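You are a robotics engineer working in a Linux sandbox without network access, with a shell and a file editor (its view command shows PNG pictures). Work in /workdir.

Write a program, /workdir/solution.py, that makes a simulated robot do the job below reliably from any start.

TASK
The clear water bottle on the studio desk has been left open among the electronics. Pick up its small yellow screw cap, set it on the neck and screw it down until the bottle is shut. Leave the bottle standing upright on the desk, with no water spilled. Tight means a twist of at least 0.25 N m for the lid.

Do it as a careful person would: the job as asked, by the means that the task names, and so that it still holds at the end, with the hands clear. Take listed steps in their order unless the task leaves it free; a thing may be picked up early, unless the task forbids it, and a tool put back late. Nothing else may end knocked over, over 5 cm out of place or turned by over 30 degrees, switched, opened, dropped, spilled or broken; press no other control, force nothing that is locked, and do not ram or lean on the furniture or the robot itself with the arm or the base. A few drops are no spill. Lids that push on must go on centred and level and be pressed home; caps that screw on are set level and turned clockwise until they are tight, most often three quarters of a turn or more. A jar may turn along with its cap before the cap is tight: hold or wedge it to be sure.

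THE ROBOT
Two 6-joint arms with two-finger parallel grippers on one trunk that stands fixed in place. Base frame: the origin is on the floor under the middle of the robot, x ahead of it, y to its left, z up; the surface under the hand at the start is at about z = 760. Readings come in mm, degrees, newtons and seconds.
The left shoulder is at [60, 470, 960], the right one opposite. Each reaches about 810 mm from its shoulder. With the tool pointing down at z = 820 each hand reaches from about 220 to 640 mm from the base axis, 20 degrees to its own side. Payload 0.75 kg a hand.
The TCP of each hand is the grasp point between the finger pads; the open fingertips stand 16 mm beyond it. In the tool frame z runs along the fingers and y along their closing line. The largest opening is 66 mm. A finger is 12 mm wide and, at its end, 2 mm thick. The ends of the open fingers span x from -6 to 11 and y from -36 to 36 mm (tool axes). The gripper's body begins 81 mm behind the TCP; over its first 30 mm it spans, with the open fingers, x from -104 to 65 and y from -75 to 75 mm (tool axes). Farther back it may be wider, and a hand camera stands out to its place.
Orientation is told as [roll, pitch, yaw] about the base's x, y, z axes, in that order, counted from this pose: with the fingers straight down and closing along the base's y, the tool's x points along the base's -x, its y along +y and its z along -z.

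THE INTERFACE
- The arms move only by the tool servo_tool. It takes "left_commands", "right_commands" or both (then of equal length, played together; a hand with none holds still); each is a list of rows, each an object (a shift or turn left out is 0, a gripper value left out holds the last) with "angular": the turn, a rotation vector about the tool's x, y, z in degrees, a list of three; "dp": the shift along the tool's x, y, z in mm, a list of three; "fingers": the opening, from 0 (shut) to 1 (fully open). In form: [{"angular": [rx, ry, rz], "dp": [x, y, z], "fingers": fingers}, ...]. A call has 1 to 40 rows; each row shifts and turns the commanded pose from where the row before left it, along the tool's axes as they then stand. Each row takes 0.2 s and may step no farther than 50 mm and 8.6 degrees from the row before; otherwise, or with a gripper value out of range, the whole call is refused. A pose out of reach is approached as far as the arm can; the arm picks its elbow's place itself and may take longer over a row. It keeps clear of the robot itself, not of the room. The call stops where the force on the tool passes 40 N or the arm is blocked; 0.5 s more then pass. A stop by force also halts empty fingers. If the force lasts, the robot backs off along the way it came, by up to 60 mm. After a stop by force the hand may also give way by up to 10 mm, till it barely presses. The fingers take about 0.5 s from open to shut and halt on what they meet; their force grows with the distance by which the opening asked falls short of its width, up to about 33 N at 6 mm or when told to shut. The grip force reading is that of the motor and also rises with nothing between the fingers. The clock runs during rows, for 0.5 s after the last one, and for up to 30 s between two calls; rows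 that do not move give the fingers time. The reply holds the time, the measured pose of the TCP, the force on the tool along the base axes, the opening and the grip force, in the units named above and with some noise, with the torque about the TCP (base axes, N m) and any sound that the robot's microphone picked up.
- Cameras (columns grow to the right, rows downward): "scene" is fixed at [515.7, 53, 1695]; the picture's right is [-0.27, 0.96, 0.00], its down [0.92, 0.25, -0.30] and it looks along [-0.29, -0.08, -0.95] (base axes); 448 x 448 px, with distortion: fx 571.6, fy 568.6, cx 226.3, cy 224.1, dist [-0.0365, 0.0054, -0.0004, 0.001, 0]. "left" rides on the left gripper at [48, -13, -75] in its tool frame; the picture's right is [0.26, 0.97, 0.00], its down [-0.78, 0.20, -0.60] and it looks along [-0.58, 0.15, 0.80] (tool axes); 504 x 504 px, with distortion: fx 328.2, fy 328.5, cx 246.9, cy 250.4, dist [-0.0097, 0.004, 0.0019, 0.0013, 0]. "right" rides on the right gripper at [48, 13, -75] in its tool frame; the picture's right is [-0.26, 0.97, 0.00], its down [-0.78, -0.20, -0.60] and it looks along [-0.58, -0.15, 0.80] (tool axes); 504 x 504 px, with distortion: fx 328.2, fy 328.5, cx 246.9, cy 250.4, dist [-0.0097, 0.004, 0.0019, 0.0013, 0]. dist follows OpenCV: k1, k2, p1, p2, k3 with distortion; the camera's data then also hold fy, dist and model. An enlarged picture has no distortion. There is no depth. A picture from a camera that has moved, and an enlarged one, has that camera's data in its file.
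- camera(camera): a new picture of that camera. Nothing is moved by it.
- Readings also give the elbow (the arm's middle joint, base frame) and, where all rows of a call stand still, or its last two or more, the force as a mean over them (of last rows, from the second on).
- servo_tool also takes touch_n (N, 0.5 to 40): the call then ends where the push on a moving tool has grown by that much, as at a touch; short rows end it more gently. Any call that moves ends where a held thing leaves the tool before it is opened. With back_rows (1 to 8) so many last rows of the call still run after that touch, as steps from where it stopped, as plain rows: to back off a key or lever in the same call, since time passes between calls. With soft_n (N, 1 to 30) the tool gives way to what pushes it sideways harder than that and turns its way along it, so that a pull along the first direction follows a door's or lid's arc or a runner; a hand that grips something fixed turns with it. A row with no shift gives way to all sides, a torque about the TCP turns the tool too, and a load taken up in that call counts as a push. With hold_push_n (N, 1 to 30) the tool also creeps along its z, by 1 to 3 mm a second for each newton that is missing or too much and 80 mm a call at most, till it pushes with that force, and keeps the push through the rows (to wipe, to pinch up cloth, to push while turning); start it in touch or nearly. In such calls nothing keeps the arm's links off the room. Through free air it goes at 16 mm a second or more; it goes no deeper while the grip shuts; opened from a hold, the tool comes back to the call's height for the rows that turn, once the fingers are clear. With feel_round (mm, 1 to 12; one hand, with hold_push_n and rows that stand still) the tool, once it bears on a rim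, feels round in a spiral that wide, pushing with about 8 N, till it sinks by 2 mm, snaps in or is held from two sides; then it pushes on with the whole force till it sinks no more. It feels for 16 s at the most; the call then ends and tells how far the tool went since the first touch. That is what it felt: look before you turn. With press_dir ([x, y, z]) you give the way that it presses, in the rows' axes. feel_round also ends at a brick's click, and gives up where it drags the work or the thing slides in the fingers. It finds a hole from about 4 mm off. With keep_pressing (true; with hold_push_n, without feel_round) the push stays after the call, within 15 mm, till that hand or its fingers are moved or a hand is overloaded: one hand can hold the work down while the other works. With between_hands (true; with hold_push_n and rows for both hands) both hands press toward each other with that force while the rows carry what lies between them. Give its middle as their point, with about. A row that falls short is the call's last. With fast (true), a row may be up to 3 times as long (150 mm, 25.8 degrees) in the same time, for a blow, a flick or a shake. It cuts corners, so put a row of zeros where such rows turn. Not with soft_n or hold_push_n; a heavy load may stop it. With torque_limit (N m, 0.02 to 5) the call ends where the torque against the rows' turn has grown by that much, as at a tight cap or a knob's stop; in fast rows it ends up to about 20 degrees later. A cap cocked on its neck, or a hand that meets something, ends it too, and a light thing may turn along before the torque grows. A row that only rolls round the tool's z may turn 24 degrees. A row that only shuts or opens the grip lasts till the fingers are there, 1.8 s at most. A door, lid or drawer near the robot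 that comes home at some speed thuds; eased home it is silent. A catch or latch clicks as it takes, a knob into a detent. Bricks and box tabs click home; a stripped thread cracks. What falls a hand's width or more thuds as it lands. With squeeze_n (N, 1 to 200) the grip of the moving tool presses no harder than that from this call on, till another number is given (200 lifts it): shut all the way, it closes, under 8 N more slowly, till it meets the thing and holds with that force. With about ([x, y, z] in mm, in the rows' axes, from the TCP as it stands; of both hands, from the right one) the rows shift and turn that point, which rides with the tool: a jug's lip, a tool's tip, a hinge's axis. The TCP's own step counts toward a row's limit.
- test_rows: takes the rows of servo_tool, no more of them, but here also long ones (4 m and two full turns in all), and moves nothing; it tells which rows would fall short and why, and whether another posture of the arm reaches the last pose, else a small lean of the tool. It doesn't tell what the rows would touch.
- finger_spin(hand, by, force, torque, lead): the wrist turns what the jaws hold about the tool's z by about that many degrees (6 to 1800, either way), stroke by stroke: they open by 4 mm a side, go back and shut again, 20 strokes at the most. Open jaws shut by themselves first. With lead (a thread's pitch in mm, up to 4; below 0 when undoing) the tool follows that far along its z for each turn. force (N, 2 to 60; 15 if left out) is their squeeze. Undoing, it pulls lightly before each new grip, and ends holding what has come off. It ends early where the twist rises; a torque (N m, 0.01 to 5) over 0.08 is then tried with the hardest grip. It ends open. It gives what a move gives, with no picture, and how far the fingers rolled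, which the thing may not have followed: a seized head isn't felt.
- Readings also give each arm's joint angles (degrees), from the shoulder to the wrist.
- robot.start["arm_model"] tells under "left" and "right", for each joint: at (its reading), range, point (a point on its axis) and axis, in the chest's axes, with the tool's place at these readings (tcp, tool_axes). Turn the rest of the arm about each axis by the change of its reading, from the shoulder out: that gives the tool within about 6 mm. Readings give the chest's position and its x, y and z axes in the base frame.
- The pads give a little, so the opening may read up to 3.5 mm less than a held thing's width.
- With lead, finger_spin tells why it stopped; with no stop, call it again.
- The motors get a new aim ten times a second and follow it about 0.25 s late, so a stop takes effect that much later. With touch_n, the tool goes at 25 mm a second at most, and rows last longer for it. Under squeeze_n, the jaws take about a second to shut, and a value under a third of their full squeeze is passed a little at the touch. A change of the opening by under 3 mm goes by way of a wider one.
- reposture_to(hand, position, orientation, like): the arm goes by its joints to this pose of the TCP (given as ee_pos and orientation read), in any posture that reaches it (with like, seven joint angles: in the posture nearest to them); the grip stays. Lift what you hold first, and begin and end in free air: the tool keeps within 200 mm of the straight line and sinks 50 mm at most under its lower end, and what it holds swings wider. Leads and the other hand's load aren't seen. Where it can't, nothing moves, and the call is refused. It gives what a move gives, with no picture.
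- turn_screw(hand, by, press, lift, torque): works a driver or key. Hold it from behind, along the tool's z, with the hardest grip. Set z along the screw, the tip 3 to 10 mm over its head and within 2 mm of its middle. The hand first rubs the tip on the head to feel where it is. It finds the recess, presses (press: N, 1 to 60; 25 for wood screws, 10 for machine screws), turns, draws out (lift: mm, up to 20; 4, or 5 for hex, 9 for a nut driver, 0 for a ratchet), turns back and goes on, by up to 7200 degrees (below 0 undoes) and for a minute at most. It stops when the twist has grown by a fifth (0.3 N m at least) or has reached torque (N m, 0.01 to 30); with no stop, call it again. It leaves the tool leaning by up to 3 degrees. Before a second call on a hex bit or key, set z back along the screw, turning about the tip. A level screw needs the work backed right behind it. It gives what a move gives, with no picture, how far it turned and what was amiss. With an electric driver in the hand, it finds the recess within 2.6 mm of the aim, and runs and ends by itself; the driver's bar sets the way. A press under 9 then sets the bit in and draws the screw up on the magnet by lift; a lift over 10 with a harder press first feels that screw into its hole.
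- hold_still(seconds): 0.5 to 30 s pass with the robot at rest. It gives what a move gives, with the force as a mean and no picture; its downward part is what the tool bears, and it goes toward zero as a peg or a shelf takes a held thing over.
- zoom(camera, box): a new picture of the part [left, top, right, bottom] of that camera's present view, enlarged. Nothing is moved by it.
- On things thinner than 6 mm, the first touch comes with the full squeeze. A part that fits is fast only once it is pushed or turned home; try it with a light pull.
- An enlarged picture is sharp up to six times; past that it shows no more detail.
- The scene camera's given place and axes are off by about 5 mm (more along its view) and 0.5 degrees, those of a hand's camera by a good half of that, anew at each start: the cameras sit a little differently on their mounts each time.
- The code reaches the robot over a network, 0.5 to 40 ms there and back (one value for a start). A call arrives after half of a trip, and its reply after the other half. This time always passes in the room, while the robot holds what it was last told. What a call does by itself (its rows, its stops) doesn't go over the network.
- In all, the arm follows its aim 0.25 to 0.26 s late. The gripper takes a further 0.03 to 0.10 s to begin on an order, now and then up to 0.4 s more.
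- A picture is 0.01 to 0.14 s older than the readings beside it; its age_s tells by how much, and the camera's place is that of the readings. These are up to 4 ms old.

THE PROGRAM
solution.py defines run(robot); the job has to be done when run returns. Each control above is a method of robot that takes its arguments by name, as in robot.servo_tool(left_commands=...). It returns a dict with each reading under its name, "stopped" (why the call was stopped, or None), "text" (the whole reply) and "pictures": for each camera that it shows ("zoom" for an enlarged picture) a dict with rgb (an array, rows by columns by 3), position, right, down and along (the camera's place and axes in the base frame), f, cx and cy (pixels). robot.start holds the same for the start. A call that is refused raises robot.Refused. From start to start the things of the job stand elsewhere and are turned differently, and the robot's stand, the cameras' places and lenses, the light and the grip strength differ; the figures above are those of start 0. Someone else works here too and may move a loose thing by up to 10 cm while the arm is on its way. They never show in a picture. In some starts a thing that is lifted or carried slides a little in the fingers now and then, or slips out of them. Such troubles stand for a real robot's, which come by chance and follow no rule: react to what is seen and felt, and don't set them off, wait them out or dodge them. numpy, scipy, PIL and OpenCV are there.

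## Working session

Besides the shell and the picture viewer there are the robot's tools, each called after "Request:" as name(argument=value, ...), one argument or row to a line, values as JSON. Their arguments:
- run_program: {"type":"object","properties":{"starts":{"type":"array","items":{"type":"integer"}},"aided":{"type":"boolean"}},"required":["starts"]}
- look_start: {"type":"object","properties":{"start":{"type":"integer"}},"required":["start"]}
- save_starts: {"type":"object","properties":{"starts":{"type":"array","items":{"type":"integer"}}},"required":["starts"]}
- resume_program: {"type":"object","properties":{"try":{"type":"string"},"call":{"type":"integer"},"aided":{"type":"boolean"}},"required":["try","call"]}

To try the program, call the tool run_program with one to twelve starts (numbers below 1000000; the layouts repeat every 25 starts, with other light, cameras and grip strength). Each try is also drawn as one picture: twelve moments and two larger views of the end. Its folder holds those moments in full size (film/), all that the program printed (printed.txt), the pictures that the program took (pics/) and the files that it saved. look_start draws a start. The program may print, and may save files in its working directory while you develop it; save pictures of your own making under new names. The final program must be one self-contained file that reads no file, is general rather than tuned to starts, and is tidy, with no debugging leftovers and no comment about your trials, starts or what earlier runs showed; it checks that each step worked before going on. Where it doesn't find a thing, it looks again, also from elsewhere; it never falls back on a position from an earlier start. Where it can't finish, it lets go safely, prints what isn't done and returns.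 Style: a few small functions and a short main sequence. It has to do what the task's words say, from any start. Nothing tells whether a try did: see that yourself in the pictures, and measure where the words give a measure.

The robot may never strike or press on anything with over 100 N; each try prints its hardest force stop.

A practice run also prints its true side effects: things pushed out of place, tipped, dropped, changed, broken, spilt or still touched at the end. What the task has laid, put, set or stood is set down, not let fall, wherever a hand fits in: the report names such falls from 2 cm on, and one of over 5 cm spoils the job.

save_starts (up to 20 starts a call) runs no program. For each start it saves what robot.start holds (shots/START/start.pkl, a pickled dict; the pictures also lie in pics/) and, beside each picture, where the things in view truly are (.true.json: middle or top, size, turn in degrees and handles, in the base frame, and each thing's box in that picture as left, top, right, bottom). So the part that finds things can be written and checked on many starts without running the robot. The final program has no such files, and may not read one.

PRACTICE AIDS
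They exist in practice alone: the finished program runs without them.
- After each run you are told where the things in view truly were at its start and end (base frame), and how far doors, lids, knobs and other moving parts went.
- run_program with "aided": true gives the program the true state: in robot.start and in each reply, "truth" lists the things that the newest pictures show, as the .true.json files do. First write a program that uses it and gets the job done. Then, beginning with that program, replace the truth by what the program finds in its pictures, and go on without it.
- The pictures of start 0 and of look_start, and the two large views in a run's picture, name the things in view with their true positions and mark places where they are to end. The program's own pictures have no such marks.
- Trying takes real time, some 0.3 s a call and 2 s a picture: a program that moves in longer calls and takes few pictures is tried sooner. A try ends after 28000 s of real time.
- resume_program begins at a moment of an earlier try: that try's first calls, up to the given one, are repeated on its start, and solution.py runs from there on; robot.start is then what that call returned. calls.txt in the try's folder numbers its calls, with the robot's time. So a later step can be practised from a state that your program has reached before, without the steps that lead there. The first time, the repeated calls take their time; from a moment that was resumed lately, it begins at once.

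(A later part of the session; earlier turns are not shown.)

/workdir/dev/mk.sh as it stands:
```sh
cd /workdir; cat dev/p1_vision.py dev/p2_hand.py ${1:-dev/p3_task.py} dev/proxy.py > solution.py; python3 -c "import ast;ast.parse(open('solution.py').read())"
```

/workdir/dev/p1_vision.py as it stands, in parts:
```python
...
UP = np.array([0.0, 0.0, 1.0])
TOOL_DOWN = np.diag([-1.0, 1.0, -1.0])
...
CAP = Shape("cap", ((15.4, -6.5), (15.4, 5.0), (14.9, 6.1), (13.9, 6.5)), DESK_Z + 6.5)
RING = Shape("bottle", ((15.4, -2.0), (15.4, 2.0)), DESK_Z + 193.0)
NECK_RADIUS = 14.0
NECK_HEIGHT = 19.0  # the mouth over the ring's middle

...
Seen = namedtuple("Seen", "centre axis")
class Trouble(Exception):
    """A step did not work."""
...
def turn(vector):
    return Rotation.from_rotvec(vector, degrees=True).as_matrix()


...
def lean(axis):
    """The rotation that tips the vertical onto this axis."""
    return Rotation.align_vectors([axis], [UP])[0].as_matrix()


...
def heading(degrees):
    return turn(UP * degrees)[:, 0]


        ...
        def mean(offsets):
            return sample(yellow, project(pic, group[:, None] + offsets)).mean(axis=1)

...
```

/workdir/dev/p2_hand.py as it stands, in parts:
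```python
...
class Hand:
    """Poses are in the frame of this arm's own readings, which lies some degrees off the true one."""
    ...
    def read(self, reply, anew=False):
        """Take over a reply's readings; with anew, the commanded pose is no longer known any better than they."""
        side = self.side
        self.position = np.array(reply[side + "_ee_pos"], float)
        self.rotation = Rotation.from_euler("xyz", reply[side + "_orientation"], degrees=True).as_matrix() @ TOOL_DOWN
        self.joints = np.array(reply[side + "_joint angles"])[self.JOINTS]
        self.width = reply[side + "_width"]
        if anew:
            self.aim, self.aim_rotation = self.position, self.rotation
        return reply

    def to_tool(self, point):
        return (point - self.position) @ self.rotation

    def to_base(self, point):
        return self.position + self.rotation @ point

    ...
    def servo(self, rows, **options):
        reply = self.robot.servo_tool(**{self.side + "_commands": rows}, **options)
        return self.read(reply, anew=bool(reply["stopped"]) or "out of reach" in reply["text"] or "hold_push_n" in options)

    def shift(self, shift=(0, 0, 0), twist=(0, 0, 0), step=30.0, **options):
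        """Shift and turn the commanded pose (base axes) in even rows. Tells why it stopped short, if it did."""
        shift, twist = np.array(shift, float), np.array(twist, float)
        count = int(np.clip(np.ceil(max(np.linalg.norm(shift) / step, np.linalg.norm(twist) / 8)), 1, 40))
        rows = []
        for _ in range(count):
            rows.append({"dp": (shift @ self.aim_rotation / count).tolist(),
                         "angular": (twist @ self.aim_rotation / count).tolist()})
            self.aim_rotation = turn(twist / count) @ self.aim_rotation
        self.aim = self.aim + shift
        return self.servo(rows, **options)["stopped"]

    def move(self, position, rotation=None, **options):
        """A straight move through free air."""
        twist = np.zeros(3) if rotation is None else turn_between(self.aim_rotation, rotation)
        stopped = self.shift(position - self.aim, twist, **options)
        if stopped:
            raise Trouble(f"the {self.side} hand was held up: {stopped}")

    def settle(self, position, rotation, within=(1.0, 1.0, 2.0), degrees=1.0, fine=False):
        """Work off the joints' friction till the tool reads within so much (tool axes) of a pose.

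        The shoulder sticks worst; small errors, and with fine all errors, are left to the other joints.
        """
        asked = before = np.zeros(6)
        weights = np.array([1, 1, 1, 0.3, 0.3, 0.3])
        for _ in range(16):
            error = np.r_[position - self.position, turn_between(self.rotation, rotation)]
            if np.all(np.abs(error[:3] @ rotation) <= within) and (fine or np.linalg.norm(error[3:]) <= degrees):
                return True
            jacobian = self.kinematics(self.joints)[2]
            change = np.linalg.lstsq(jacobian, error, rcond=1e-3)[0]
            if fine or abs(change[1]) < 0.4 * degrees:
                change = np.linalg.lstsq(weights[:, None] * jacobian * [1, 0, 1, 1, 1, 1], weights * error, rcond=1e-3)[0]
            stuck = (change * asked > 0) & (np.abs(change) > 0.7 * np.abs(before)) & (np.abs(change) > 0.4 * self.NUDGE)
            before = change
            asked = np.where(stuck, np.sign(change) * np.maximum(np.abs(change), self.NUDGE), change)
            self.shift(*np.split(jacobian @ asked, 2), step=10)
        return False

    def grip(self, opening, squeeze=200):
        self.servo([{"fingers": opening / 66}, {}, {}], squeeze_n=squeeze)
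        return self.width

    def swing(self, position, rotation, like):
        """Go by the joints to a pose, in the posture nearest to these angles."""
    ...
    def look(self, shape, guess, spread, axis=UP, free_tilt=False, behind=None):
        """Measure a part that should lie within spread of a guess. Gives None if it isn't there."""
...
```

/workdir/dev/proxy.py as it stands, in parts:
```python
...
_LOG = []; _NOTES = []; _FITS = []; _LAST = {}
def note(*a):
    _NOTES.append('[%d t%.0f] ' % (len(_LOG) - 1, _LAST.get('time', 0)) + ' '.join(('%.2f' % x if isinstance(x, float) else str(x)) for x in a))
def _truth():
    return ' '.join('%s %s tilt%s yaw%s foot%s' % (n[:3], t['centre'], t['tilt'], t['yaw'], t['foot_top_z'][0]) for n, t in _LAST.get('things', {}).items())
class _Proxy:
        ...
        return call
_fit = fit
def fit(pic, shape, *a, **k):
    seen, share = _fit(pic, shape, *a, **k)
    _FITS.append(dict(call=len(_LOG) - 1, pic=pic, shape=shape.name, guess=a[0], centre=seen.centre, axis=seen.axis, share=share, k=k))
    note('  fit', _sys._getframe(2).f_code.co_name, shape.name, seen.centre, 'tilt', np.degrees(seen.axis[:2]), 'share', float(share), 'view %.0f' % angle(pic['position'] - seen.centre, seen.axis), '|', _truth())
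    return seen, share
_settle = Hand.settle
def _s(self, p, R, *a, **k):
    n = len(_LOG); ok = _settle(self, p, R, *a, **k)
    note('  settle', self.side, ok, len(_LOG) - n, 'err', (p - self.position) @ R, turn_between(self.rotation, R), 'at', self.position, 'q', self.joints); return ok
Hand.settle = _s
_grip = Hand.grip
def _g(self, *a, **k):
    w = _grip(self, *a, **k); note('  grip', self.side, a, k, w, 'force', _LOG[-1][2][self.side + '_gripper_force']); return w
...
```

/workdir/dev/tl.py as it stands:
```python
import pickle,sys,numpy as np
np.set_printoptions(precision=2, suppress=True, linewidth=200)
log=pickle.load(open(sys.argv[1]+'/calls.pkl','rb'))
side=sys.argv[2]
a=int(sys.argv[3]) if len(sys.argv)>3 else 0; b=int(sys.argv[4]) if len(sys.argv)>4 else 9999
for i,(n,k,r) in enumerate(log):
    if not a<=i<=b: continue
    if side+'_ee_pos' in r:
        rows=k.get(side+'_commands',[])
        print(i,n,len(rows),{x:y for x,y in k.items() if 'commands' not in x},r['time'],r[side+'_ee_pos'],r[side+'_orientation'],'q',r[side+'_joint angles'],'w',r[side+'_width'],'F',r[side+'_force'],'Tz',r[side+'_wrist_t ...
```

View /workdir/dev/m.png

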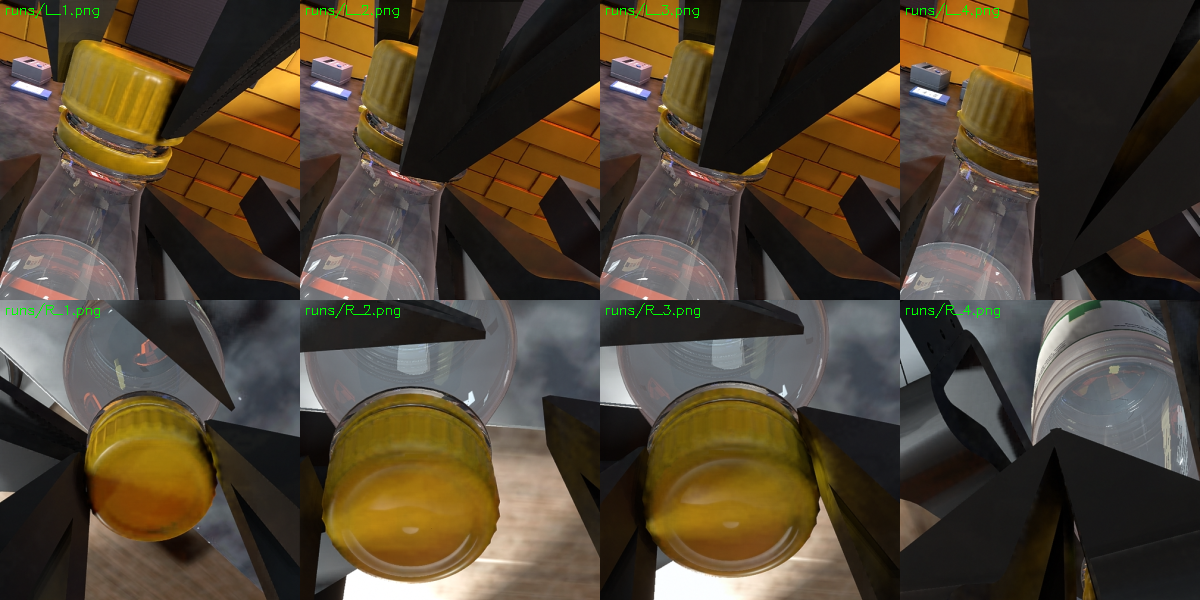

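```bash
cd /workdir; python3 - <<'E'
p=open('dev/p1_vision.py').read()
p=p.replace('DESK_Z + 193.0','DESK_Z + 195.0').replace('NECK_HEIGHT = 19.0','NECK_HEIGHT = 17.0')
open('dev/p1_vision.py','w').write(p)
p=open('dev/p2_hand.py').read()
p=p.replace('''        self.width = reply[side + "_width"]
''','''        self.width = reply[side + "_width"]
        self.twist = -np.array(reply[side + "_wrist_torque"]) @ self.rotation[:, 2]
''')
p=p.replace('step=30.0, **options):','step=30.0, pace=8.0, rest=0, **options):').replace('np.linalg.norm(twist) / 8)','np.linalg.norm(twist) / pace)').replace('return self.servo(rows, **options)["stopped"]','return self.servo(rows + [{}] * rest, **options)["stopped"]')
p=p.replace('''    def settle(''','''    def steer(self, position, rotation, **options):
        """Like move, but the command keeps the lead that it has over the tool."""
        self.move(self.aim + position - self.position, rotation @ self.rotation.T @ self.aim_rotation, **options)

    def settle(''')
open('dev/p2_hand.py','w').write(p)
E
cat > dev/p3_task.py <<'E'


# ---------------------------------------------------------------- the job

LEFTWARD = np.array([0.0, 1.0, 0.0])
FROM_ABOVE = turn(90 * UP) @ TOOL_DOWN  # the right hand, its camera looking to the left
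REACH_IN = heading(-80)
FROM_SIDE = np.column_stack([UP, np.cross(REACH_IN, UP), REACH_IN])  # the left hand, its camera on top
SIDE_JOINTS = (50, 0, 130, -30, -50, -160)
LEFT_REST = np.array([330.0, 300.0, 1090.0])
VANTAGES = np.array([(400.0, -190.0, 1070.0), (330.0, -120.0, 1070.0), (430.0, -360.0, 1070.0)])
PATCHES = [np.array([x, y]) for y in (40, -120, -280, 200) for x in (420, 270, 570)]
RIGHT_REACH = 505.0
NECK_IN_HAND = np.array([25.0, 0.0, 0.0])
CAP_IN_HAND = np.array([0.0, 0.0, 13.5])
PITCH = 3.0


def must(seen, what):
    if not seen:
        raise Trouble(f"lost sight of the {what}")
    return seen


def aloft(right, point):
    """The place over a point, or as near as the right arm gets to it, that is clear of the bottle."""
    away = (point - right.shoulder)[:2]
    return np.r_[right.shoulder[:2] + away * min(1, 470 / np.linalg.norm(away)), 1050]


def find(right, shape):
    right.move(aloft(right, right.position))
    for vantage in VANTAGES:
        right.move(vantage, FROM_ABOVE)
        for patch in PATCHES:
            seen = right.look(shape, np.r_[patch, shape.z], (90, 90, 14))
            if seen and abs(seen.centre[2] - shape.z) < 30:
                return seen.centre
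    raise Trouble(f"the {shape.name} is not to be seen")


def work_place(right, bottle, cap):
    x = np.clip(410, *sorted((bottle[0], cap[0])))
    return np.array([x, right.shoulder[1] + np.sqrt(RIGHT_REACH ** 2 - (x - right.shoulder[0]) ** 2), RING.z])


def grip_bottle(left, ring):
    rotation = lean(ring.axis) @ FROM_SIDE
    for _ in range(4):
        left.settle(ring.centre - rotation @ NECK_IN_HAND, rotation, (3, 1, 2), fine=True)
        ring = must(left.look(RING, ring.centre, 10, ring.axis), "bottle")
        if np.all(np.abs(left.to_tool(ring.centre) - NECK_IN_HAND) < (5, 1.5, 3)):
            break
    if not 26 < left.grip(0) < 48:
        raise Trouble("the left hand missed the bottle")


def take_bottle(left, place):
    left.swing(place - 130 * REACH_IN + 105 * UP, FROM_SIDE, SIDE_JOINTS)
    ring = must(left.look(RING, place, 60), "bottle")
    for back, above, spread in ((100, 75, 20), (25, 35, 14)):
        rotation = lean(ring.axis) @ FROM_SIDE
        left.move(ring.centre + rotation @ [above, 0, -back], rotation)
        ring = must(left.look(RING, ring.centre, spread, ring.axis, free_tilt=True), "bottle")
    rotation = lean(ring.axis) @ FROM_SIDE
    left.move(ring.centre - rotation @ NECK_IN_HAND, rotation, step=10)
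    grip_bottle(left, ring)


def carry_bottle(left, shift):
    start, rotation = left.position + 20 * UP, left.rotation
    left.settle(start, rotation, (4, 8, 8), 2)
    for share in np.linspace(0, 1, 2 + int(np.linalg.norm(shift) / 20))[1:]:
        left.steer(start + share * shift, rotation, step=8)
    left.servo([{}] * 20, hold_push_n=3, press_dir=(-UP @ left.aim_rotation).tolist())
    left.grip(66)
    grip_bottle(left, must(left.look(RING, left.to_base(NECK_IN_HAND), 14, rotation[:, 0]), "bottle"))


def held_cap(right):
    if not 26 < right.width < 34:
        raise Trouble("the cap is not in the hand")
    return must(right.look(CAP, right.to_base(CAP_IN_HAND), 6, -right.rotation[:, 2]), "cap")


def grip_cap(right, cap, rotation):
    for _ in range(3):
        right.settle(cap.centre - rotation @ CAP_IN_HAND, rotation, (0.7, 0.8, 1), fine=True)
        cap = must(right.look(CAP, cap.centre, 6, cap.axis), "cap")
        if np.all(np.abs(right.to_tool(cap.centre) - CAP_IN_HAND) < 1.5):
            break
    right.grip(0)


def pick_cap(right, place):
    right.move(aloft(right, place - 100 * LEFTWARD), FROM_ABOVE)
    right.move(place - 100 * LEFTWARD + 110 * UP)
    cap = must(right.look(CAP, place, 25), "cap")
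    for back, above, spread in ((100, 50, 12), (0, 45, 10), (0, 25, 6)):
        rotation = lean(cap.axis) @ FROM_ABOVE
        right.move(cap.centre + rotation @ [back, 0, -above], rotation)
        right.settle(cap.centre + rotation @ [back, 0, -above], rotation, (2, 2, 4))
        cap = must(right.look(CAP, cap.centre, spread, cap.axis, free_tilt=back > 0), "cap")
    right.steer(cap.centre - rotation @ CAP_IN_HAND, rotation, step=5)
    grip_cap(right, cap, rotation)
    right.move(right.aim + 35 * UP, step=10)
    held_cap(right)
    return rotation


def set_cap(right, place, rotation):
    axis = -rotation[:, 2]
    right.move(np.r_[right.aim[:2], place[2] + 75])
    right.move(place - 110 * LEFTWARD + 75 * UP)
    ring = must(right.look(RING, place, 40, axis, behind=held_cap(right)), "bottle")
    right.move(ring.centre + rotation @ [-5, 0, -65], rotation)
    right.settle(ring.centre + rotation @ [-5, 0, -56], rotation, (2, 2, 4))
    for _ in range(6):
        cap = held_cap(right)
        ring = must(right.look(RING, ring.centre, 8, axis, behind=cap), "bottle")
        gap = (cap.centre - ring.centre) @ rotation
        if np.all(np.abs(gap[:2]) < 0.8) and -gap[2] < 34:
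            break
        right.settle(ring.centre + 30 * axis - rotation @ right.to_tool(cap.centre), rotation, (0.5, 0.5, 2), fine=True)
    in_hand = right.to_tool(cap.centre)

    def height():
        return (right.to_base(in_hand) - ring.centre) @ axis

    right.servo([{}] * 10, hold_push_n=3)
    note('touch', height(), right.position)
    right.shift(twist=(right.joints[5] + 165) * -right.aim_rotation[:, 2], hold_push_n=3)
    note('back', height(), right.position)
    right.shift(twist=120 * right.aim_rotation[:, 2], hold_push_n=3, torque_limit=0.25)
    note('forth', height(), right.position)
    return height


def regrip(right):
    cap = Seen(right.to_base(CAP_IN_HAND), -right.rotation[:, 2])
    position, rotation = right.position, right.rotation
    right.grip(50)
    right.settle(position, rotation, (3, 3, 3))
    back = (right.joints[5] + 165) * -rotation[:, 2]
    right.shift(twist=(right.joints[5] + 165) * -right.aim_rotation[:, 2], pace=20)
    grip_cap(right, must(right.look(CAP, cap.centre, 8, cap.axis), "cap"), turn(back) @ rotation)


def screw_down(right, height):
    turned, firm = 0, []
    while turned < 1000:
        if right.joints[5] > (165 if firm else 125):
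            regrip(right)
        by, before, down = 4 if firm else 40, right.joints[5], right.aim_rotation[:, 2]
        stopped = right.shift(by * PITCH / 360 * down, by * down, pace=5, rest=3, torque_limit=0.25)
        turned += right.joints[5] - before
        note('turn', turned, right.twist, height(), right.width, right.position, _LOG[-1][2]['left_wrist_torque'][2])
        firm = firm + [right.twist] if stopped or right.twist > 0.17 else []
        if firm and (max(firm) > 0.45 or len(firm) > 8):
            return max(firm)
    raise Trouble("the cap doesn't get tight")


def let_go(left, right):
    position, rotation = right.position, right.rotation
    right.grip(55)
    right.steer(position + 60 * UP, rotation, step=10)
    right.move(aloft(right, right.position - 120 * LEFTWARD))
    left.grip(66)
    left.move(left.aim - 120 * REACH_IN + 60 * UP, step=12)


def run(robot):
    left, right = Hand(robot, "left"), Hand(robot, "right")
    left.move(LEFT_REST, TOOL_DOWN)
    bottle, cap = find(right, RING), find(right, CAP)
    place = work_place(right, bottle, cap)
    note('found', bottle, cap, 'work', place)
    right.move(VANTAGES[2])
    take_bottle(left, bottle)
    if np.linalg.norm((bottle - cap)[:2]) < 160:
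        shift = (cap[1] + 170 - bottle[1]) * LEFTWARD
        carry_bottle(left, shift)
        bottle = bottle + shift
    rotation = pick_cap(right, cap)
    right.move(np.r_[place[:2] - [0, 180], right.aim[2]])
    carry_bottle(left, (place - bottle) * [1, 1, 0])
    height = set_cap(right, place, rotation)
    screw_down(right, height)
    let_go(left, right)
    robot.camera(camera='left'); note('end', _truth())
E
python3 - <<'E'
p=open('/workdir/dev/proxy.py').read()
a=p.index('_fit = fit'); b=p.index('_settle = ')
p=p[:a]+'''_fit = fit
def fit(pic, shape, *a, **k):
    seen, share = _fit(pic, shape, *a, **k)
    f = _sys._getframe(1); hand = f.f_locals.get('self')
    _FITS.append(dict(call=len(_LOG) - 1, pic=pic, shape=shape.name, guess=a[0], centre=seen.centre, axis=seen.axis, share=share, a=a, k=k, by=_sys._getframe(2).f_code.co_name))
    note('  fit', _sys._getframe(2).f_code.co_name, shape.name, seen.centre, 'tool', hand.to_tool(seen.centre) if hand else '', 'tilt', np.degrees(seen.axis[:2]), 'c', float(f.f_locals.get('contrast', 0)), 'share', float(share), '|', _truth())
    return seen, share
_search = search
def search(pic, shape, *a, **k):
    centre, contrast = _search(pic, shape, *a, **k)
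    if contrast < 0.2: note('  nothing', _sys._getframe(2).f_code.co_name, shape.name, a[0].mean(axis=0), float(contrast), '|', _truth())
    return centre, contrast
'''+p[b:]
p=p.replace("""' '.join('%s %s tilt%s yaw%s foot%s' % (n[:3], t['centre'], t['tilt'], t['yaw'], t['foot_top_z'][0])""","""' '.join('%s(%d %d %d t%s y%d f%d)' % (n[:1], *t['centre'], t['tilt'], t['yaw'], t['foot_top_z'][0])""")
open('/workdir/dev/proxy.py','w').write(p)
E
sh dev/mk.sh
```

```text
(no output)
```

Request:
run_program(
  starts=[0,1,2,3],
  aided=true,
)

```text
start 0: the program crashed; ended at 160 s after 133 calls; force stops 2, the hardest at 40 N; side effects: water was pushed out of place; water is still touched; picture: runs/012_start0/film.png
truly, at the start (base frame, mm): water bottle middle [461.0, 39.0, 866.0], turned 109.0 degrees; lid middle [340.0, -20.0, 766.0], turned -90.0 degrees; right arrow key middle [587.0, -60.0, 767.0], slid to -0.0 (shut 0.0, open 1.0); keypad zero key middle [588.0, -92.0, 767.0], slid to -0.0 (shut 0.0, open 1.0); down arrow key middle [587.0, -42.0, 767.0], slid to -0.0 (shut 0.0, open 1.0); left arrow key middle [587.0, -24.0, 767.0], slid to -0.0 (shut 0.0, open 1.0); keypad full-stop key middle [588.0, -119.0, 767.0], slid to -0.0 (shut 0.0, open 1.0); keypad enter key middle [588.0, -138.0, 767.0], slid to -0.0 (shut 0.0, open 1.0); second control key middle [586.0, 3.0, 767.0], slid to -0.0 (shut 0.0, open 1.0); space bar middle [585.0, 126.0, 767.0], slid to -0.0 (shut 0.0, open 1.0)
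truly, at the end (base frame, mm): water bottle middle [404.0, -99.0, 868.0], turned 114.0 degrees; lid middle [387.0, -107.0, 971.0], turned 114.0 degrees; keypad zero key middle [588.0, -92.0, 767.0], slid to -0.0 (shut 0.0, open 1.0); right arrow key middle [587.0, -60.0, 767.0], slid to -0.0 (shut 0.0, open 1.0); keypad full-stop key middle [588.0, -119.0, 767.0], slid to -0.0 (shut 0.0, open 1.0); down arrow key middle [587.0, -42.0, 767.0], slid to -0.0 (shut 0.0, open 1.0); keypad enter key middle [588.0, -138.0, 767.0], slid to -0.0 (shut 0.0, open 1.0); left arrow key middle [587.0, -24.0, 767.0], slid to -0.0 (shut 0.0, open 1.0); keypad one key middle [606.0, -83.0, 767.0], slid to -0.0 (shut 0.0, open 1.0); keypad two key middle [606.0, -101.0, 767.0], slid to -0.0 (shut 0.0, open 1.0); keypad three key middle [606.0, -119.0, 767.0], slid to -0.0 (shut 0.0, open 1.0); up arrow key middle [605.0, -42.0, 767.0], slid to -0.0 (shut 0.0, open 1.0); second control key middle [586.0, 3.0, 767.0], slid to -0.0 (shut 0.0, open 1.0); keypad tab key middle [606.0, -137.0, 767.0], slid to -0.0 (shut 0.0, open 1.0); keypad four key middle [624.0, -82.0, 768.0], slid to -0.0 (shut 0.0, open 1.0); keypad five key middle [624.0, -101.0, 768.0], slid to -0.0 (shut 0.0, open 1.0)
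truly, parts that move: right arrow key slides from 0 (shut) to 1 (open) mm: -0 at the start, -0 to -0 on the way, -0 at the end; keypad zero key slides from 0 (shut) to 1 (open) mm: -0 at the start, -0 to -0 on the way, -0 at the end; down arrow key slides from 0 (shut) to 1 (open) mm: -0 at the start, -0 to -0 on the way, -0 at the end; left arrow key slides from 0 (shut) to 1 (open) mm: -0 at the start, -0 to -0 on the way, -0 at the end; keypad full-stop key slides from 0 (shut) to 1 (open) mm: -0 at the start, -0 to -0 on the way, -0 at the end; keypad enter key slides from 0 (shut) to 1 (open) mm: -0 at the start, -0 to -0 on the way, -0 at the end; second control key slides from 0 (shut) to 1 (open) mm: -0 at the start, -0 to -0 on the way, -0 at the end; space bar slides from 0 (shut) to 1 (open) mm: -0 at the start, -0 to -0 on the way, -0 at the end
Traceback (most recent call last):
  File "solution.py", line 594, in run
    _run(_Proxy(robot))
    ~~~~^^^^^^^^^^^^^^^
  File "solution.py", line 543, in run
    screw_down(right, height)
    ~~~~~~~~~~^^^^^^^^^^^^^^^
  File "solution.py", line 507, in screw_down
    regrip(right)
    ~~~~~~^^^^^^^
  File "solution.py", line 500, in regrip
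    grip_cap(right, must(right.look(CAP, cap.centre, 8, cap.axis), "cap"), turn(back) @ rotation)
                    ~~~~^^^^^^^^^^^^^^^^^^^^^^^^^^^^^^^^^^^^^^^^^^^^^^^^^
  File "solution.py", line 375, in must
    raise Trouble(f"lost sight of the {what}")
<run_path>.Trouble: lost sight of the cap

During handling of the above exception, another exception occurred:

Traceback (most recent call last):
  File "solution.py", line 598, in run
    _pk.dump(_LOG, open('calls.pkl', 'wb')); _pk.dump(_FITS, open('fits.pkl', 'wb')); open('notes.txt', 'w').write('\n'.join(_NOTES) + '\n')
                                             ~~~~~~~~^^^^^^^^^^^^^^^^^^^^^^^^^^^^^^^
_pickle.PicklingError: Can't pickle <class '<run_path>.Seen'>: import of module '<run_path>' failed

start 1: the program crashed; ended at 164 s after 159 calls; force stops 0; side effects: water is still touched; picture: runs/012_start1/film.png
truly, at the start (base frame, mm): water bottle middle [354.0, 50.0, 866.0], turned 18.0 degrees; lid middle [340.0, -20.0, 766.0], turned -90.0 degrees; right arrow key middle [587.0, -60.0, 767.0], slid to -0.0 (shut 0.0, open 1.0); keypad zero key middle [588.0, -92.0, 767.0], slid to -0.0 (shut 0.0, open 1.0); down arrow key middle [587.0, -42.0, 767.0], slid to -0.0 (shut 0.0, open 1.0); left arrow key middle [587.0, -24.0, 767.0], slid to -0.0 (shut 0.0, open 1.0); keypad full-stop key middle [588.0, -119.0, 767.0], slid to -0.0 (shut 0.0, open 1.0); keypad enter key middle [588.0, -137.0, 767.0], slid to -0.0 (shut 0.0, open 1.0); second control key middle [586.0, 4.0, 767.0], slid to -0.0 (shut 0.0, open 1.0); menu key middle [586.0, 29.0, 767.0], slid to -0.0 (shut 0.0, open 1.0); keypad one key middle [606.0, -83.0, 767.0], slid to -0.0 (shut 0.0, open 1.0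); up arrow key middle [605.0, -42.0, 767.0], slid to -0.0 (shut 0.0, open 1.0); keypad two key middle [606.0, -101.0, 767.0], slid to -0.0 (shut 0.0, open 1.0); keypad three key middle [606.0, -119.0, 767.0], slid to -0.0 (shut 0.0, open 1.0)
truly, at the end (base frame, mm): water bottle middle [350.0, -76.0, 867.0], turned 24.0 degrees; lid middle [348.0, -78.0, 973.0], turned -18.0 degrees; right arrow key middle [587.0, -60.0, 767.0], slid to -0.0 (shut 0.0, open 1.0); keypad zero key middle [588.0, -92.0, 767.0], slid to -0.0 (shut 0.0, open 1.0); down arrow key middle [587.0, -42.0, 767.0], slid to -0.0 (shut 0.0, open 1.0); left arrow key middle [587.0, -24.0, 767.0], slid to -0.0 (shut 0.0, open 1.0); keypad full-stop key middle [588.0, -119.0, 767.0], slid to -0.0 (shut 0.0, open 1.0); keypad enter key middle [588.0, -137.0, 767.0], slid to -0.0 (shut 0.0, open 1.0); second control key middle [586.0, 4.0, 767.0], slid to -0.0 (shut 0.0, open 1.0); keypad one key middle [606.0, -83.0, 767.0], slid to -0.0 (shut 0.0, open 1.0); up arrow key middle [605.0, -42.0, 767.0], slid to -0.0 (shut 0.0, open 1.0); keypad two key middle [606.0, -101.0, 767.0], slid to -0.0 (shut 0.0, open 1.0); menu key middle [586.0, 29.0, 767.0], slid to -0.0 (shut 0.0, open 1.0); keypad three key middle [606.0, -119.0, 767.0], slid to -0.0 (shut 0.0, open 1.0); keypad tab key middle [606.0, -137.0, 767.0], slid to -0.0 (shut 0.0, open 1.0); second alt key middle [586.0, 51.0, 767.0], slid to -0.0 (shut 0.0, open 1.0)
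truly, parts that move: right arrow key slides from 0 (shut) to 1 (open) mm: -0 at the start, -0 to -0 on the way, -0 at the end; keypad zero key slides from 0 (shut) to 1 (open) mm: -0 at the start, -0 to -0 on the way, -0 at the end; down arrow key slides from 0 (shut) to 1 (open) mm: -0 at the start, -0 to -0 on the way, -0 at the end; left arrow key slides from 0 (shut) to 1 (open) mm: -0 at the start, -0 to -0 on the way, -0 at the end; keypad full-stop key slides from 0 (shut) to 1 (open) mm: -0 at the start, -0 to -0 on the way, -0 at the end; keypad enter key slides from 0 (shut) to 1 (open) mm: -0 at the start, -0 to -0 on the way, -0 at the end; second control key slides from 0 (shut) to 1 (open) mm: -0 at the start, -0 to -0 on the way, -0 at the end; menu key slides from 0 (shut) to 1 (open) mm: -0 at the start, -0 to -0 on the way, -0 at the end
Traceback (most recent call last):
  File "solution.py", line 594, in run
    _run(_Proxy(robot))
    ~~~~^^^^^^^^^^^^^^^
  File "solution.py", line 543, in run
    screw_down(right, height)
    ~~~~~~~~~~^^^^^^^^^^^^^^^
  File "solution.py", line 507, in screw_down
    regrip(right)
    ~~~~~~^^^^^^^
  File "solution.py", line 500, in regrip
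    grip_cap(right, must(right.look(CAP, cap.centre, 8, cap.axis), "cap"), turn(back) @ rotation)
    ~~~~~~~~^^^^^^^^^^^^^^^^^^^^^^^^^^^^^^^^^^^^^^^^^^^^^^^^^^^^^^^^^^^^^^^^^^^^^^^^^^^^^^^^^^^^^
  File "solution.py", line 443, in grip_cap
    cap = must(right.look(CAP, cap.centre, 6, cap.axis), "cap")
  File "solution.py", line 375, in must
    raise Trouble(f"lost sight of the {what}")
<run_path>.Trouble: lost sight of the cap

During handling of the above exception, another exception occurred:

Traceback (most recent call last):
  File "solution.py", line 598, in run
    _pk.dump(_LOG, open('calls.pkl', 'wb')); _pk.dump(_FITS, open('fits.pkl', 'wb')); open('notes.txt', 'w').write('\n'.join(_NOTES) + '\n')
                                             ~~~~~~~~^^^^^^^^^^^^^^^^^^^^^^^^^^^^^^^
_pickle.PicklingError: Can't pickle <class '<run_path>.Seen'>: import of module '<run_path>' failed

start 2: the program crashed; ended at 30 s after 36 calls; force stops 0; side effects: none; picture: runs/012_start2/film.png
truly, at the start (base frame, mm): water bottle middle [365.0, 62.0, 866.0], turned 1.0 degrees; lid middle [440.0, -120.0, 766.0], turned -90.0 degrees
truly, at the end (base frame, mm): water bottle middle [365.0, 62.0, 866.0], turned 1.0 degrees; lid middle [440.0, -120.0, 766.0], turned -90.0 degrees; alt key middle [683.0, 101.0, 767.0], slid to -0.0 (shut 0.0, open 1.0); space bar middle [685.0, 26.0, 767.0], slid to -0.0 (shut 0.0, open 1.0); fn key middle [683.0, 124.0, 767.0], slid to -0.0 (shut 0.0, open 1.0); control key middle [683.0, 149.0, 767.0], slid to -0.0 (shut 0.0, open 1.0); letter v key middle [702.0, 58.0, 767.0], slid to -0.0 (shut 0.0, open 1.0); letter c key middle [702.0, 77.0, 767.0], slid to -0.0 (shut 0.0, open 1.0); letter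 b key middle [703.0, 40.0, 767.0], slid to -0.0 (shut 0.0, open 1.0); letter x key middle [702.0, 95.0, 767.0], slid to -0.0 (shut 0.0, open 1.0); second alt key middle [686.0, -49.0, 767.0], slid to -0.0 (shut 0.0, open 1.0); letter n key middle [703.0, 22.0, 767.0], slid to -0.0 (shut 0.0, open 1.0); letter z key middle [702.0, 113.0, 767.0], slid to -0.0 (shut 0.0, open 1.0); letter m key middle [703.0, 4.0, 767.0], slid to -0.0 (shut 0.0, open 1.0); shift key middle [701.0, 143.0, 767.0], slid to -0.0 (shut 0.0, open 1.0); main click button middle [656.0, -467.0, 776.0], slid to -0.0 (shut 0.0, open 1.0)
truly, parts that move: keypad zero key slides from 0 (shut) to 1 (open) mm: -0 at the start, -0 to -0 on the way, -0 at the end; right arrow key slides from 0 (shut) to 1 (open) mm: -0 at the start, -0 to -0 on the way, -0 at the end; keypad full-stop key slides from 0 (shut) to 1 (open) mm: -0 at the start, -0 to -0 on the way, -0 at the end; down arrow key slides from 0 (shut) to 1 (open) mm: -0 at the start, -0 to -0 on the way, -0 at the end; keypad enter key slides from 0 (shut) to 1 (open) mm: -0 at the start, -0 to -0 on the way, -0 at the end; left arrow key slides from 0 (shut) to 1 (open) mm: -0 at the start, -0 to -0 on the way, -0 at the end; second control key slides from 0 (shut) to 1 (open) mm: -0 at the start, -0 to -0 on the way, -0 at the end; keypad one key slides from 0 (shut) to 1 (open) mm: -0 at the start, -0 to -0 on the way, -0 at the end
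Traceback (most recent call last):
  File "solution.py", line 594, in run
    _run(_Proxy(robot))
    ~~~~^^^^^^^^^^^^^^^
  File "solution.py", line 534, in run
    take_bottle(left, bottle)
    ~~~~~~~~~~~^^^^^^^^^^^^^^
  File "solution.py", line 421, in take_bottle
    grip_bottle(left, ring)
    ~~~~~~~~~~~^^^^^^^^^^^^
  File "solution.py", line 405, in grip_bottle
    ring = must(left.look(RING, ring.centre, 10, ring.axis), "bottle")
  File "solution.py", line 375, in must
    raise Trouble(f"lost sight of the {what}")
<run_path>.Trouble: lost sight of the bottle

start 3: the program crashed; ended at 62 s after 57 calls; force stops 0; side effects: water was pushed out of place; water/cap is still touched; water is still touched; picture: runs/012_start3/film.png
truly, at the start (base frame, mm): water bottle middle [438.0, 72.0, 866.0], turned -157.0 degrees; lid middle [490.0, -170.0, 766.0], turned -90.0 degrees
truly, at the end (base frame, mm): water bottle middle [442.0, -141.0, 861.0], turned -155.0 degrees; lid middle [433.0, -313.0, 791.0], turned -90.0 degrees; keypad enter key middle [738.0, -288.0, 767.0], slid to -0.0 (shut 0.0, open 1.0); keypad full-stop key middle [738.0, -269.0, 767.0], slid to -0.0 (shut 0.0, open 1.0); keypad zero key middle [738.0, -242.0, 767.0], slid to -0.0 (shut 0.0, open 1.0); right arrow key middle [737.0, -210.0, 767.0], slid to -0.0 (shut 0.0, open 1.0); down arrow key middle [737.0, -192.0, 767.0], slid to -0.0 (shut 0.0, open 1.0); main click button middle [706.0, -517.0, 776.0], slid to -0.0 (shut 0.0, open 1.0); trackpad click plate middle [786.0, -385.0, 768.0], slid to -0.0 (shut 0.0, open 1.0); trackpad middle [788.0, -385.0, 765.0], turned -90.0 degrees; space bar middle [735.0, -24.0, 767.0], slid to -0.0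 (shut 0.0, open 1.0); comma key middle [753.0, -64.0, 767.0], slid to -0.0 (shut 0.0, open 1.0); letter m key middle [753.0, -46.0, 767.0], slid to -0.0 (shut 0.0, open 1.0); menu click button middle [710.0, -579.0, 776.0], slid to -0.0 (shut 0.0, open 1.0); letter n key middle [753.0, -28.0, 767.0], slid to -0.0 (shut 0.0, open 1.0); letter b key middle [753.0, -10.0, 767.0], slid to -0.0 (shut 0.0, open 1.0)
truly, parts that move: left arrow key slides from 0 (shut) to 1 (open) mm: -0 at the start, -0 to -0 on the way, -0 at the end; down arrow key slides from 0 (shut) to 1 (open) mm: -0 at the start, -0 to -0 on the way, -0 at the end; right arrow key slides from 0 (shut) to 1 (open) mm: -0 at the start, -0 to -0 on the way, -0 at the end; second control key slides from 0 (shut) to 1 (open) mm: -0 at the start, -0 to -0 on the way, -0 at the end; keypad zero key slides from 0 (shut) to 1 (open) mm: -0 at the start, -0 to -0 on the way, -0 at the end; menu key slides from 0 (shut) to 1 (open) mm: -0 at the start, -0 to -0 on the way, -0 at the end; main click button slides from 0 (shut) to 1 (open) mm: -0 at the start, -0 to -0 on the way, -0 at the end; keypad enter key slides from 0 (shut) to 1 (open) mm: -0 at the start, -0 to -0 on the way, -0 at the end
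Traceback (most recent call last):
  File "solution.py", line 594, in run
    _run(_Proxy(robot))
    ~~~~^^^^^^^^^^^^^^^
  File "solution.py", line 541, in run
    carry_bottle(left, (place - bottle) * [1, 1, 0])
    ~~~~~~~~~~~~^^^^^^^^^^^^^^^^^^^^^^^^^^^^^^^^^^^^
  File "solution.py", line 431, in carry_bottle
    grip_bottle(left, must(left.look(RING, left.to_base(NECK_IN_HAND), 14, rotation[:, 0]), "bottle"))
                      ~~~~^^^^^^^^^^^^^^^^^^^^^^^^^^^^^^^^^^^^^^^^^^^^^^^^^^^^^^^^^^^^^^^^^^^^^^^^^^^
  File "solution.py", line 375, in must
    raise Trouble(f"lost sight of the {what}")
<run_path>.Trouble: lost sight of the bottle
```

```bash
cd /workdir; sed -i 's/share=share, a=a, k=k, by=/share=share, a=[tuple(x) if isinstance(x, tuple) else x for x in a], by=/' dev/proxy.py; for s in 2 3; do echo == $s; ls runs/012_start$s; cut -c1-250 runs/012_start$s/notes.txt | grep -v '^ \|^$'; done; python3 dev/tl.py runs/012_start3 left 40 60 | cut -c1-220
```

```text
== 2
calls.pkl
calls.txt
film
film.png
fits.pkl
notes.txt
pics
printed.txt
solution.py
[4 t6]   fit find bottle [363.8  41.  930.9] tool [-230.    35.1  143.8] tilt [0. 0.] c 0.60 share 0.47 | w(365 62 866 t0 y1 f760) l(440 -120 766 t0 y-90 f760)
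[5 t6]   nothing find bottle [269.2  39.2 955. ] 0.18 | w(365 62 866 t0 y1 f760) l(440 -120 766 t0 y-90 f760)
[6 t6]   nothing find bottle [569.2  39.2 955. ] 0.08 | w(365 62 866 t0 y1 f760) l(440 -120 766 t0 y-90 f760)
[7 t6]   nothing find bottle [ 419.2 -120.8  955. ] 0.07 | w(365 62 866 t0 y1 f760) l(440 -120 766 t0 y-90 f760)
[8 t6]   nothing find bottle [ 269.2 -120.8  955. ] 0.05 | w(365 62 866 t0 y1 f760) l(440 -120 766 t0 y-90 f760)
[9 t6]   nothing find bottle [ 569.2 -120.8  955. ] 0.02 | w(365 62 866 t0 y1 f760) l(440 -120 766 t0 y-90 f760)
[10 t6]   nothing find bottle [ 419.2 -280.8  955. ] 0.06 | w(365 62 866 t0 y1 f760) l(440 -120 766 t0 y-90 f760)
[11 t6]   nothing find bottle [ 269.2 -280.8  955. ] 0.03 | w(365 62 866 t0 y1 f760) l(440 -120 766 t0 y-90 f760)
[12 t6]   nothing find bottle [ 569.2 -280.8  955. ] 0.00 | w(365 62 866 t0 y1 f760) l(440 -120 766 t0 y-90 f760)
[13 t6]   nothing find bottle [419.2 199.2 955. ] 0.15 | w(365 62 866 t0 y1 f760) l(440 -120 766 t0 y-90 f760)
[14 t6]   nothing find bottle [269.2 199.2 955. ] 0.05 | w(365 62 866 t0 y1 f760) l(440 -120 766 t0 y-90 f760)
[15 t6]   nothing find bottle [569.2 199.2 955. ] 0.08 | w(365 62 866 t0 y1 f760) l(440 -120 766 t0 y-90 f760)
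[17 t11]   fit find bottle [372.2  54.9 937.8] tool [-176.5  -42.6  134.3] tilt [0. 0.] c 0.85 share 0.68 | w(365 62 866 t0 y1 f760) l(440 -120 766 t0 y-90 f760)
[20 t14]   nothing find cap [419.2  39.2 766.5] 0.08 | w(365 62 866 t0 y1 f760) l(440 -120 766 t0 y-90 f760)
[21 t14]   nothing find cap [269.2  39.2 766.5] 0.09 | w(365 62 866 t0 y1 f760) l(440 -120 766 t0 y-90 f760)
[22 t14]   nothing find cap [569.2  39.2 766.5] 0.03 | w(365 62 866 t0 y1 f760) l(440 -120 766 t0 y-90 f760)
[23 t14]   fit find cap [ 459.3 -153.4  759.7] tool [-36.3 -62.7 307.2] tilt [0. 0.] c 0.94 share 0.81 | w(365 62 866 t0 y1 f760) l(440 -120 766 t0 y-90 f760)
[23 t14] found [372.2  54.9 937.8] [ 459.3 -153.4  759.7] work [ 410.  -105.8  955. ]
[26 t21]   fit take_bottle bottle [365.8  56.2 942.5] tool [-99.    6.8 127.1] tilt [0. 0.] c 0.80 share 0.72 | w(365 62 866 t0 y1 f760) l(440 -120 766 t0 y-90 f760)
[28 t24]   fit take_bottle bottle [363.5  63.1 949.8] tool [-65.9  -0.8  97. ] tilt [-4.9 -3.6] c 0.72 share 0.99 | w(365 62 866 t0 y1 f760) l(440 -120 766 t0 y-90 f760)
[30 t25]   fit take_bottle bottle [362.   60.9 952.4] tool [-29.4  -1.   31.4] tilt [-5.1 -3. ] c 0.78 share 0.96 | w(365 62 866 t0 y1 f760) l(440 -120 766 t0 y-90 f760)
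[32 t28]   settle left True 1 err [ 0.8  0.1 -0.5] [-0.3 -0.1 -0.1] at [364.5  61.7 926.7] q [  38.2   28.3  122.2  -46.4  -66.3 -164.7]
[33 t28]   fit grip_bottle bottle [357.2  58.1 952.8] tool [26.8  5.2  1.1] tilt [-5.1 -3. ] c 0.44 share 0.84 | w(365 62 866 t0 y1 f760) l(440 -120 766 t0 y-90 f760)
[35 t30]   settle left True 2 err [-1.3  0.8 -1.3] [ 1.1  0.3 -0. ] at [360.4  58.2 929.3] q [  39.1   28.6  122.3  -44.9  -67.6 -165.8]
[36 t30]   fit grip_bottle bottle [356.4  67.9 957.4] tool [ 28.   -0.5 -10.7] tilt [-5.1 -3. ] c 0.49 share 0.54 | w(365 62 866 t0 y1 f760) l(440 -120 766 t0 y-90 f760)
[36 t30] Traceback (most recent call last):
<run_path>.Trouble: lost sight of the bottle
== 3
calls.pkl
calls.txt
film
film.png
fits.pkl
notes.txt
pics
printed.txt
solution.py
[4 t7]   fit find bottle [436.9  72.  959. ] tool [-261.   -38.1  114.7] tilt [0. 0.] c 0.82 share 0.75 | w(438 72 866 t0 y-157 f760) l(490 -170 766 t0 y-90 f760)
[7 t9]   nothing find cap [419.2  39.2 766.5] 0.04 | w(438 72 866 t0 y-157 f760) l(490 -170 766 t0 y-90 f760)
[8 t9]   nothing find cap [269.2  39.2 766.5] 0.06 | w(438 72 866 t0 y-157 f760) l(490 -170 766 t0 y-90 f760)
[9 t9]   nothing find cap [569.2  39.2 766.5] 0.02 | w(438 72 866 t0 y-157 f760) l(490 -170 766 t0 y-90 f760)
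[10 t9]   fit find cap [ 487.2 -172.2  763.4] tool [-16.1 -89.  308.3] tilt [0. 0.] c 0.91 share 0.93 | w(438 72 866 t0 y-157 f760) l(490 -170 766 t0 y-90 f760)
[10 t9] found [436.9  72.  959. ] [ 487.2 -172.2  763.4] work [ 436.9 -134.   955. ]
[13 t16]   fit take_bottle bottle [441.8  56.8 921.7] tool [-139.5   -2.3  145.4] tilt [0. 0.] c 0.64 share 0.73 | w(438 72 866 t0 y-157 f760) l(490 -170 766 t0 y-90 f760)
[15 t19]   fit take_bottle bottle [433.3  66.8 938.5] tool [-54.    3.6  92.8] tilt [-3.8 -5. ] c 0.78 share 0.99 | w(438 72 866 t0 y-157 f760) l(490 -170 766 t0 y-90 f760)
[17 t20]   fit take_bottle bottle [434.   65.3 944. ] tool [-26.6  -5.   29.3] tilt [-4.1 -5.2] c 0.73 share 0.97 | w(438 72 866 t0 y-157 f760) l(490 -170 766 t0 y-90 f760)
[19 t23]   settle left True 1 err [-0.5 -0.4 -0.3] [0.1 0.1 0.1] at [435.4  67.2 919.6] q [  31.3   34.2  108.8  -57.3  -62.8 -154.7]
[20 t23]   fit grip_bottle bottle [429.6  60.9 944.4] tool [25.6  4.6  3.3] tilt [-4.1 -5.2] c 0.37 share 0.90 | w(438 72 866 t0 y-157 f760) l(490 -170 766 t0 y-90 f760)
[21 t24]   settle left True 1 err [-1.1  0.9 -1.2] [0.2 0.3 0.2] at [432.4  62.  920.6] q [  32.1   34.3  108.7  -56.4  -62.7 -155.1]
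[22 t24]   fit grip_bottle bottle [429.9  60.6 945. ] tool [24.5  0.5 -0.9] tilt [-4.1 -5.2] c 0.48 share 0.89 | w(438 72 866 t0 y-157 f760) l(490 -170 766 t0 y-90 f760)
[23 t26]   grip left (0,) {} 34.30 force 32.70
[26 t29]   fit pick_cap cap [ 488.6 -169.6  765.6] tool [-99.8   1.  116.6] tilt [0. 0.] c 0.94 share 0.81 | w(438 72 867 t0 y-157 f760) l(490 -170 766 t0 y-90 f760)
[28 t31]   settle right True 1 err [ 0.9  0.2 -0.9] [ 0.  -0.1 -0.1] at [ 488.8 -268.7  814.7] q [ 25.1  34.6  87.3   0.   58.1 -65. ]
[29 t31]   fit pick_cap cap [ 489.2 -169.   766.1] tool [-99.7  -0.6  48.6] tilt [ 0.9 -0.6] c 0.90 share 0.85 | w(438 72 867 t0 y-157 f760) l(490 -170 766 t0 y-90 f760)
[30 t33]   settle right True 0 err [-1.9 -0.2  2.7] [-0.1  0.  -0. ] at [ 489.7 -171.3  813.8] q [ 34.4  43.8  70.2   1.1  66.4 -56. ]
[31 t33]   fit pick_cap cap [ 489.7 -171.1  766.8] tool [ 0.3 -0.8 47. ] tilt [ 0.9 -0.6] c 0.94 share 0.97 | w(438 72 867 t0 y-157 f760) l(490 -170 766 t0 y-90 f760)
[33 t35]   settle right True 1 err [ 0.4 -0.6 -2.1] [-0.   0.   0.1] at [ 489.5 -170.9  789.7] q [ 34.4  46.   70.9   1.1  63.5 -56. ]
[34 t35]   fit pick_cap cap [ 490.  -170.6  766.9] tool [-0.  -0.9 22.8] tilt [ 0.9 -0.6] c 0.89 share 0.95 | w(438 72 867 t0 y-157 f760) l(490 -170 766 t0 y-90 f760)
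[36 t36]   settle right True 1 err [-0.  -0.1 -1. ] [ 0.1 -0.2 -0.3] at [ 490.1 -170.8  779.4] q [ 34.4  47.4  70.5   1.1  62.8 -56.4]
[37 t36]   fit grip_cap cap [ 490.2 -170.9  766.8] tool [ 0.2 -0.3 12.6] tilt [ 0.9 -0.6] c 0.89 share 0.95 | w(439 72 867 t0 y-157 f760) l(490 -170 766 t0 y-90 f760)
[38 t38]   grip right (0,) {} 30.30 force 32.90
[40 t40]   fit held_cap cap [ 484.7 -174.4  781.1] tool [ 0.5  0.2 12.3] tilt [2.9 0.6] c 0.74 share 0.81 | w(439 72 867 t0 y-157 f760) l(485 -174 781 t2 y-90 f773)
[43 t44]   settle left True 2 err [-1.3  0.1 -0.6] [ 0.1 -0.5  0.1] at [432.2  60.9 942. ] q [  32.2   31.2  108.7  -57.9  -61.1 -151.9]
[56 t62]   grip left (66,) {} 66.20 force 0.00
[57 t62]   nothing carry_bottle bottle [ 427.1 -149.6  968.1] 0.19 | w(442 -141 861 t36 y-155 f753) l(433 -313 791 t1 y-90 f784)
[57 t62] Traceback (most recent call last):
<run_path>.Trouble: lost sight of the bottle
41 servo_tool 0 {} 41.6 [432.0, 61.0, 920.6] [-54.7, 83.2, 45.0] q [32.2, 34.4, 0.0, 108.6, -56.3, -62.8, -155.5] w 34.2 F [-1.0, 1.2, 4.5] Tz -0.03  []
42 servo_tool 2 {} 42.5 [432.0, 61.1, 920.7] [-40.7, 83.1, 58.9] q [32.2, 33.7, 0.0, 108.6, -57.4, -61.4, -153.5] w 34.1 F [8.4, -4.4, -11.2] Tz -0.09  []
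43 servo_tool 3 {} 43.8 [432.2, 60.9, 942.0] [-50.8, 83.5, 48.9] q [32.2, 31.2, 0.0, 108.7, -57.9, -61.1, -151.9] w 23.3 F [8.2, -5.8, -2.7] Tz 0.22  []
44 servo_tool 3 {} 45.0 [429.9, 47.8, 946.5] [-55.5, 83.1, 44.3] q [34.0, 31.2, 0.0, 107.5, -56.4, -59.5, -152.4] w 22.6 F [-8.8, 8.2, -0.6] Tz -0.35  []
45 servo_tool 4 {} 46.3 [433.7, 23.9, 944.7] [-58.7, 82.4, 41.0] q [36.3, 33.7, 0.0, 103.0, -55.3, -57.1, -152.1] w 22.6 F [-11.9, 10.6, 1.2] Tz -0.35  []
46 servo_tool 3 {} 47.4 [433.5, 5.2, 941.6] [-54.3, 83.2, 45.6] q [38.4, 35.4, 0.0, 100.2, -53.7, -55.1, -151.2] w 22.6 F [-11.5, 11.3, 1.5] Tz -0.27  []
47 servo_tool 3 {} 48.6 [432.0, -13.4, 941.9] [-55.0, 82.9, 44.8] q [40.4, 36.8, 0.0, 97.2, -52.8, -53.1, -150.9] w 22.6 F [-10.9, 11.0, 1.5] Tz -0.31  []
48 servo_tool 3 {} 49.7 [431.5, -31.8, 942.2] [-57.2, 82.9, 42.7] q [42.2, 38.4, 0.0, 94.0, -51.6, -51.1, -150.6] w 22.6 F [-11.3, 13.1, 5.5] Tz -0.35  []
49 servo_tool 3 {} 50.8 [433.9, -48.8, 942.0] [-55.2, 83.0, 44.9] q [43.6, 40.3, 0.0, 90.2, -51.3, -48.9, -149.3] w 22.6 F [-9.8, 13.2, 4.8] Tz -0.35  []
50 servo_tool 3 {} 52.0 [434.7, -68.2, 939.9] [-56.1, 82.5, 44.1] q [45.3, 42.5, 0.0, 85.9, -51.0, -46.4, -148.7] w 22.7 F [-9.6, 14.9, 4.9] Tz -0.33  []
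51 servo_tool 3 {} 53.1 [430.8, -89.5, 939.2] [-50.0, 83.3, 49.9] q [47.2, 44.6, 0.0, 81.7, -51.0, -43.9, -146.3] w 23.6 F [-11.5, 15.2, 3.2] Tz -0.27  []
52 servo_tool 3 {} 54.2 [430.4, -107.5, 938.4] [-49.9, 83.7, 49.6] q [48.5, 47.1, 0.0, 77.0, -51.6, -42.2, -144.3] w 23.6 F [-11.9, 16.1, 3.2] Tz -0.18  []
53 servo_tool 3 {} 55.4 [431.9, -126.6, 938.3] [-48.4, 83.3, 51.2] q [49.9, 49.6, 0.0, 71.6, -52.9, -39.1, -141.9] w 23.4 F [-11.8, 16.1, 1.8] Tz -0.27  []
54 servo_tool 3 {} 56.5 [431.1, -144.5, 943.5] [-54.5, 83.2, 45.4] q [51.2, 51.7, 0.0, 66.5, -53.5, -36.6, -140.4] w 21.0 F [-13.2, 19.1, 4.6] Tz -0.23  []
55 servo_tool 20 {'hold_push_n': 3, 'press_dir': [-0.9934706206649884, 0.10371145822140827, 0.04754008108016717]} 61.1 [431.3, -145.9, 943.2] [-55.4, 83.2, 44.4] q [51.2, 52.1, 0.0, 65.9, -53.8, -36.6, -140.1] w 21.0 F [
56 servo_tool 3 {'squeeze_n': 200} 62.4 [430.0, -147.0, 943.9] [-59.7, 83.0, 40.0] q [51.4, 52.1, 0.0, 65.9, -53.1, -36.7, -141.1] w 66.2 F [-8.0, 9.6, 5.3] Tz 0.39  []
```

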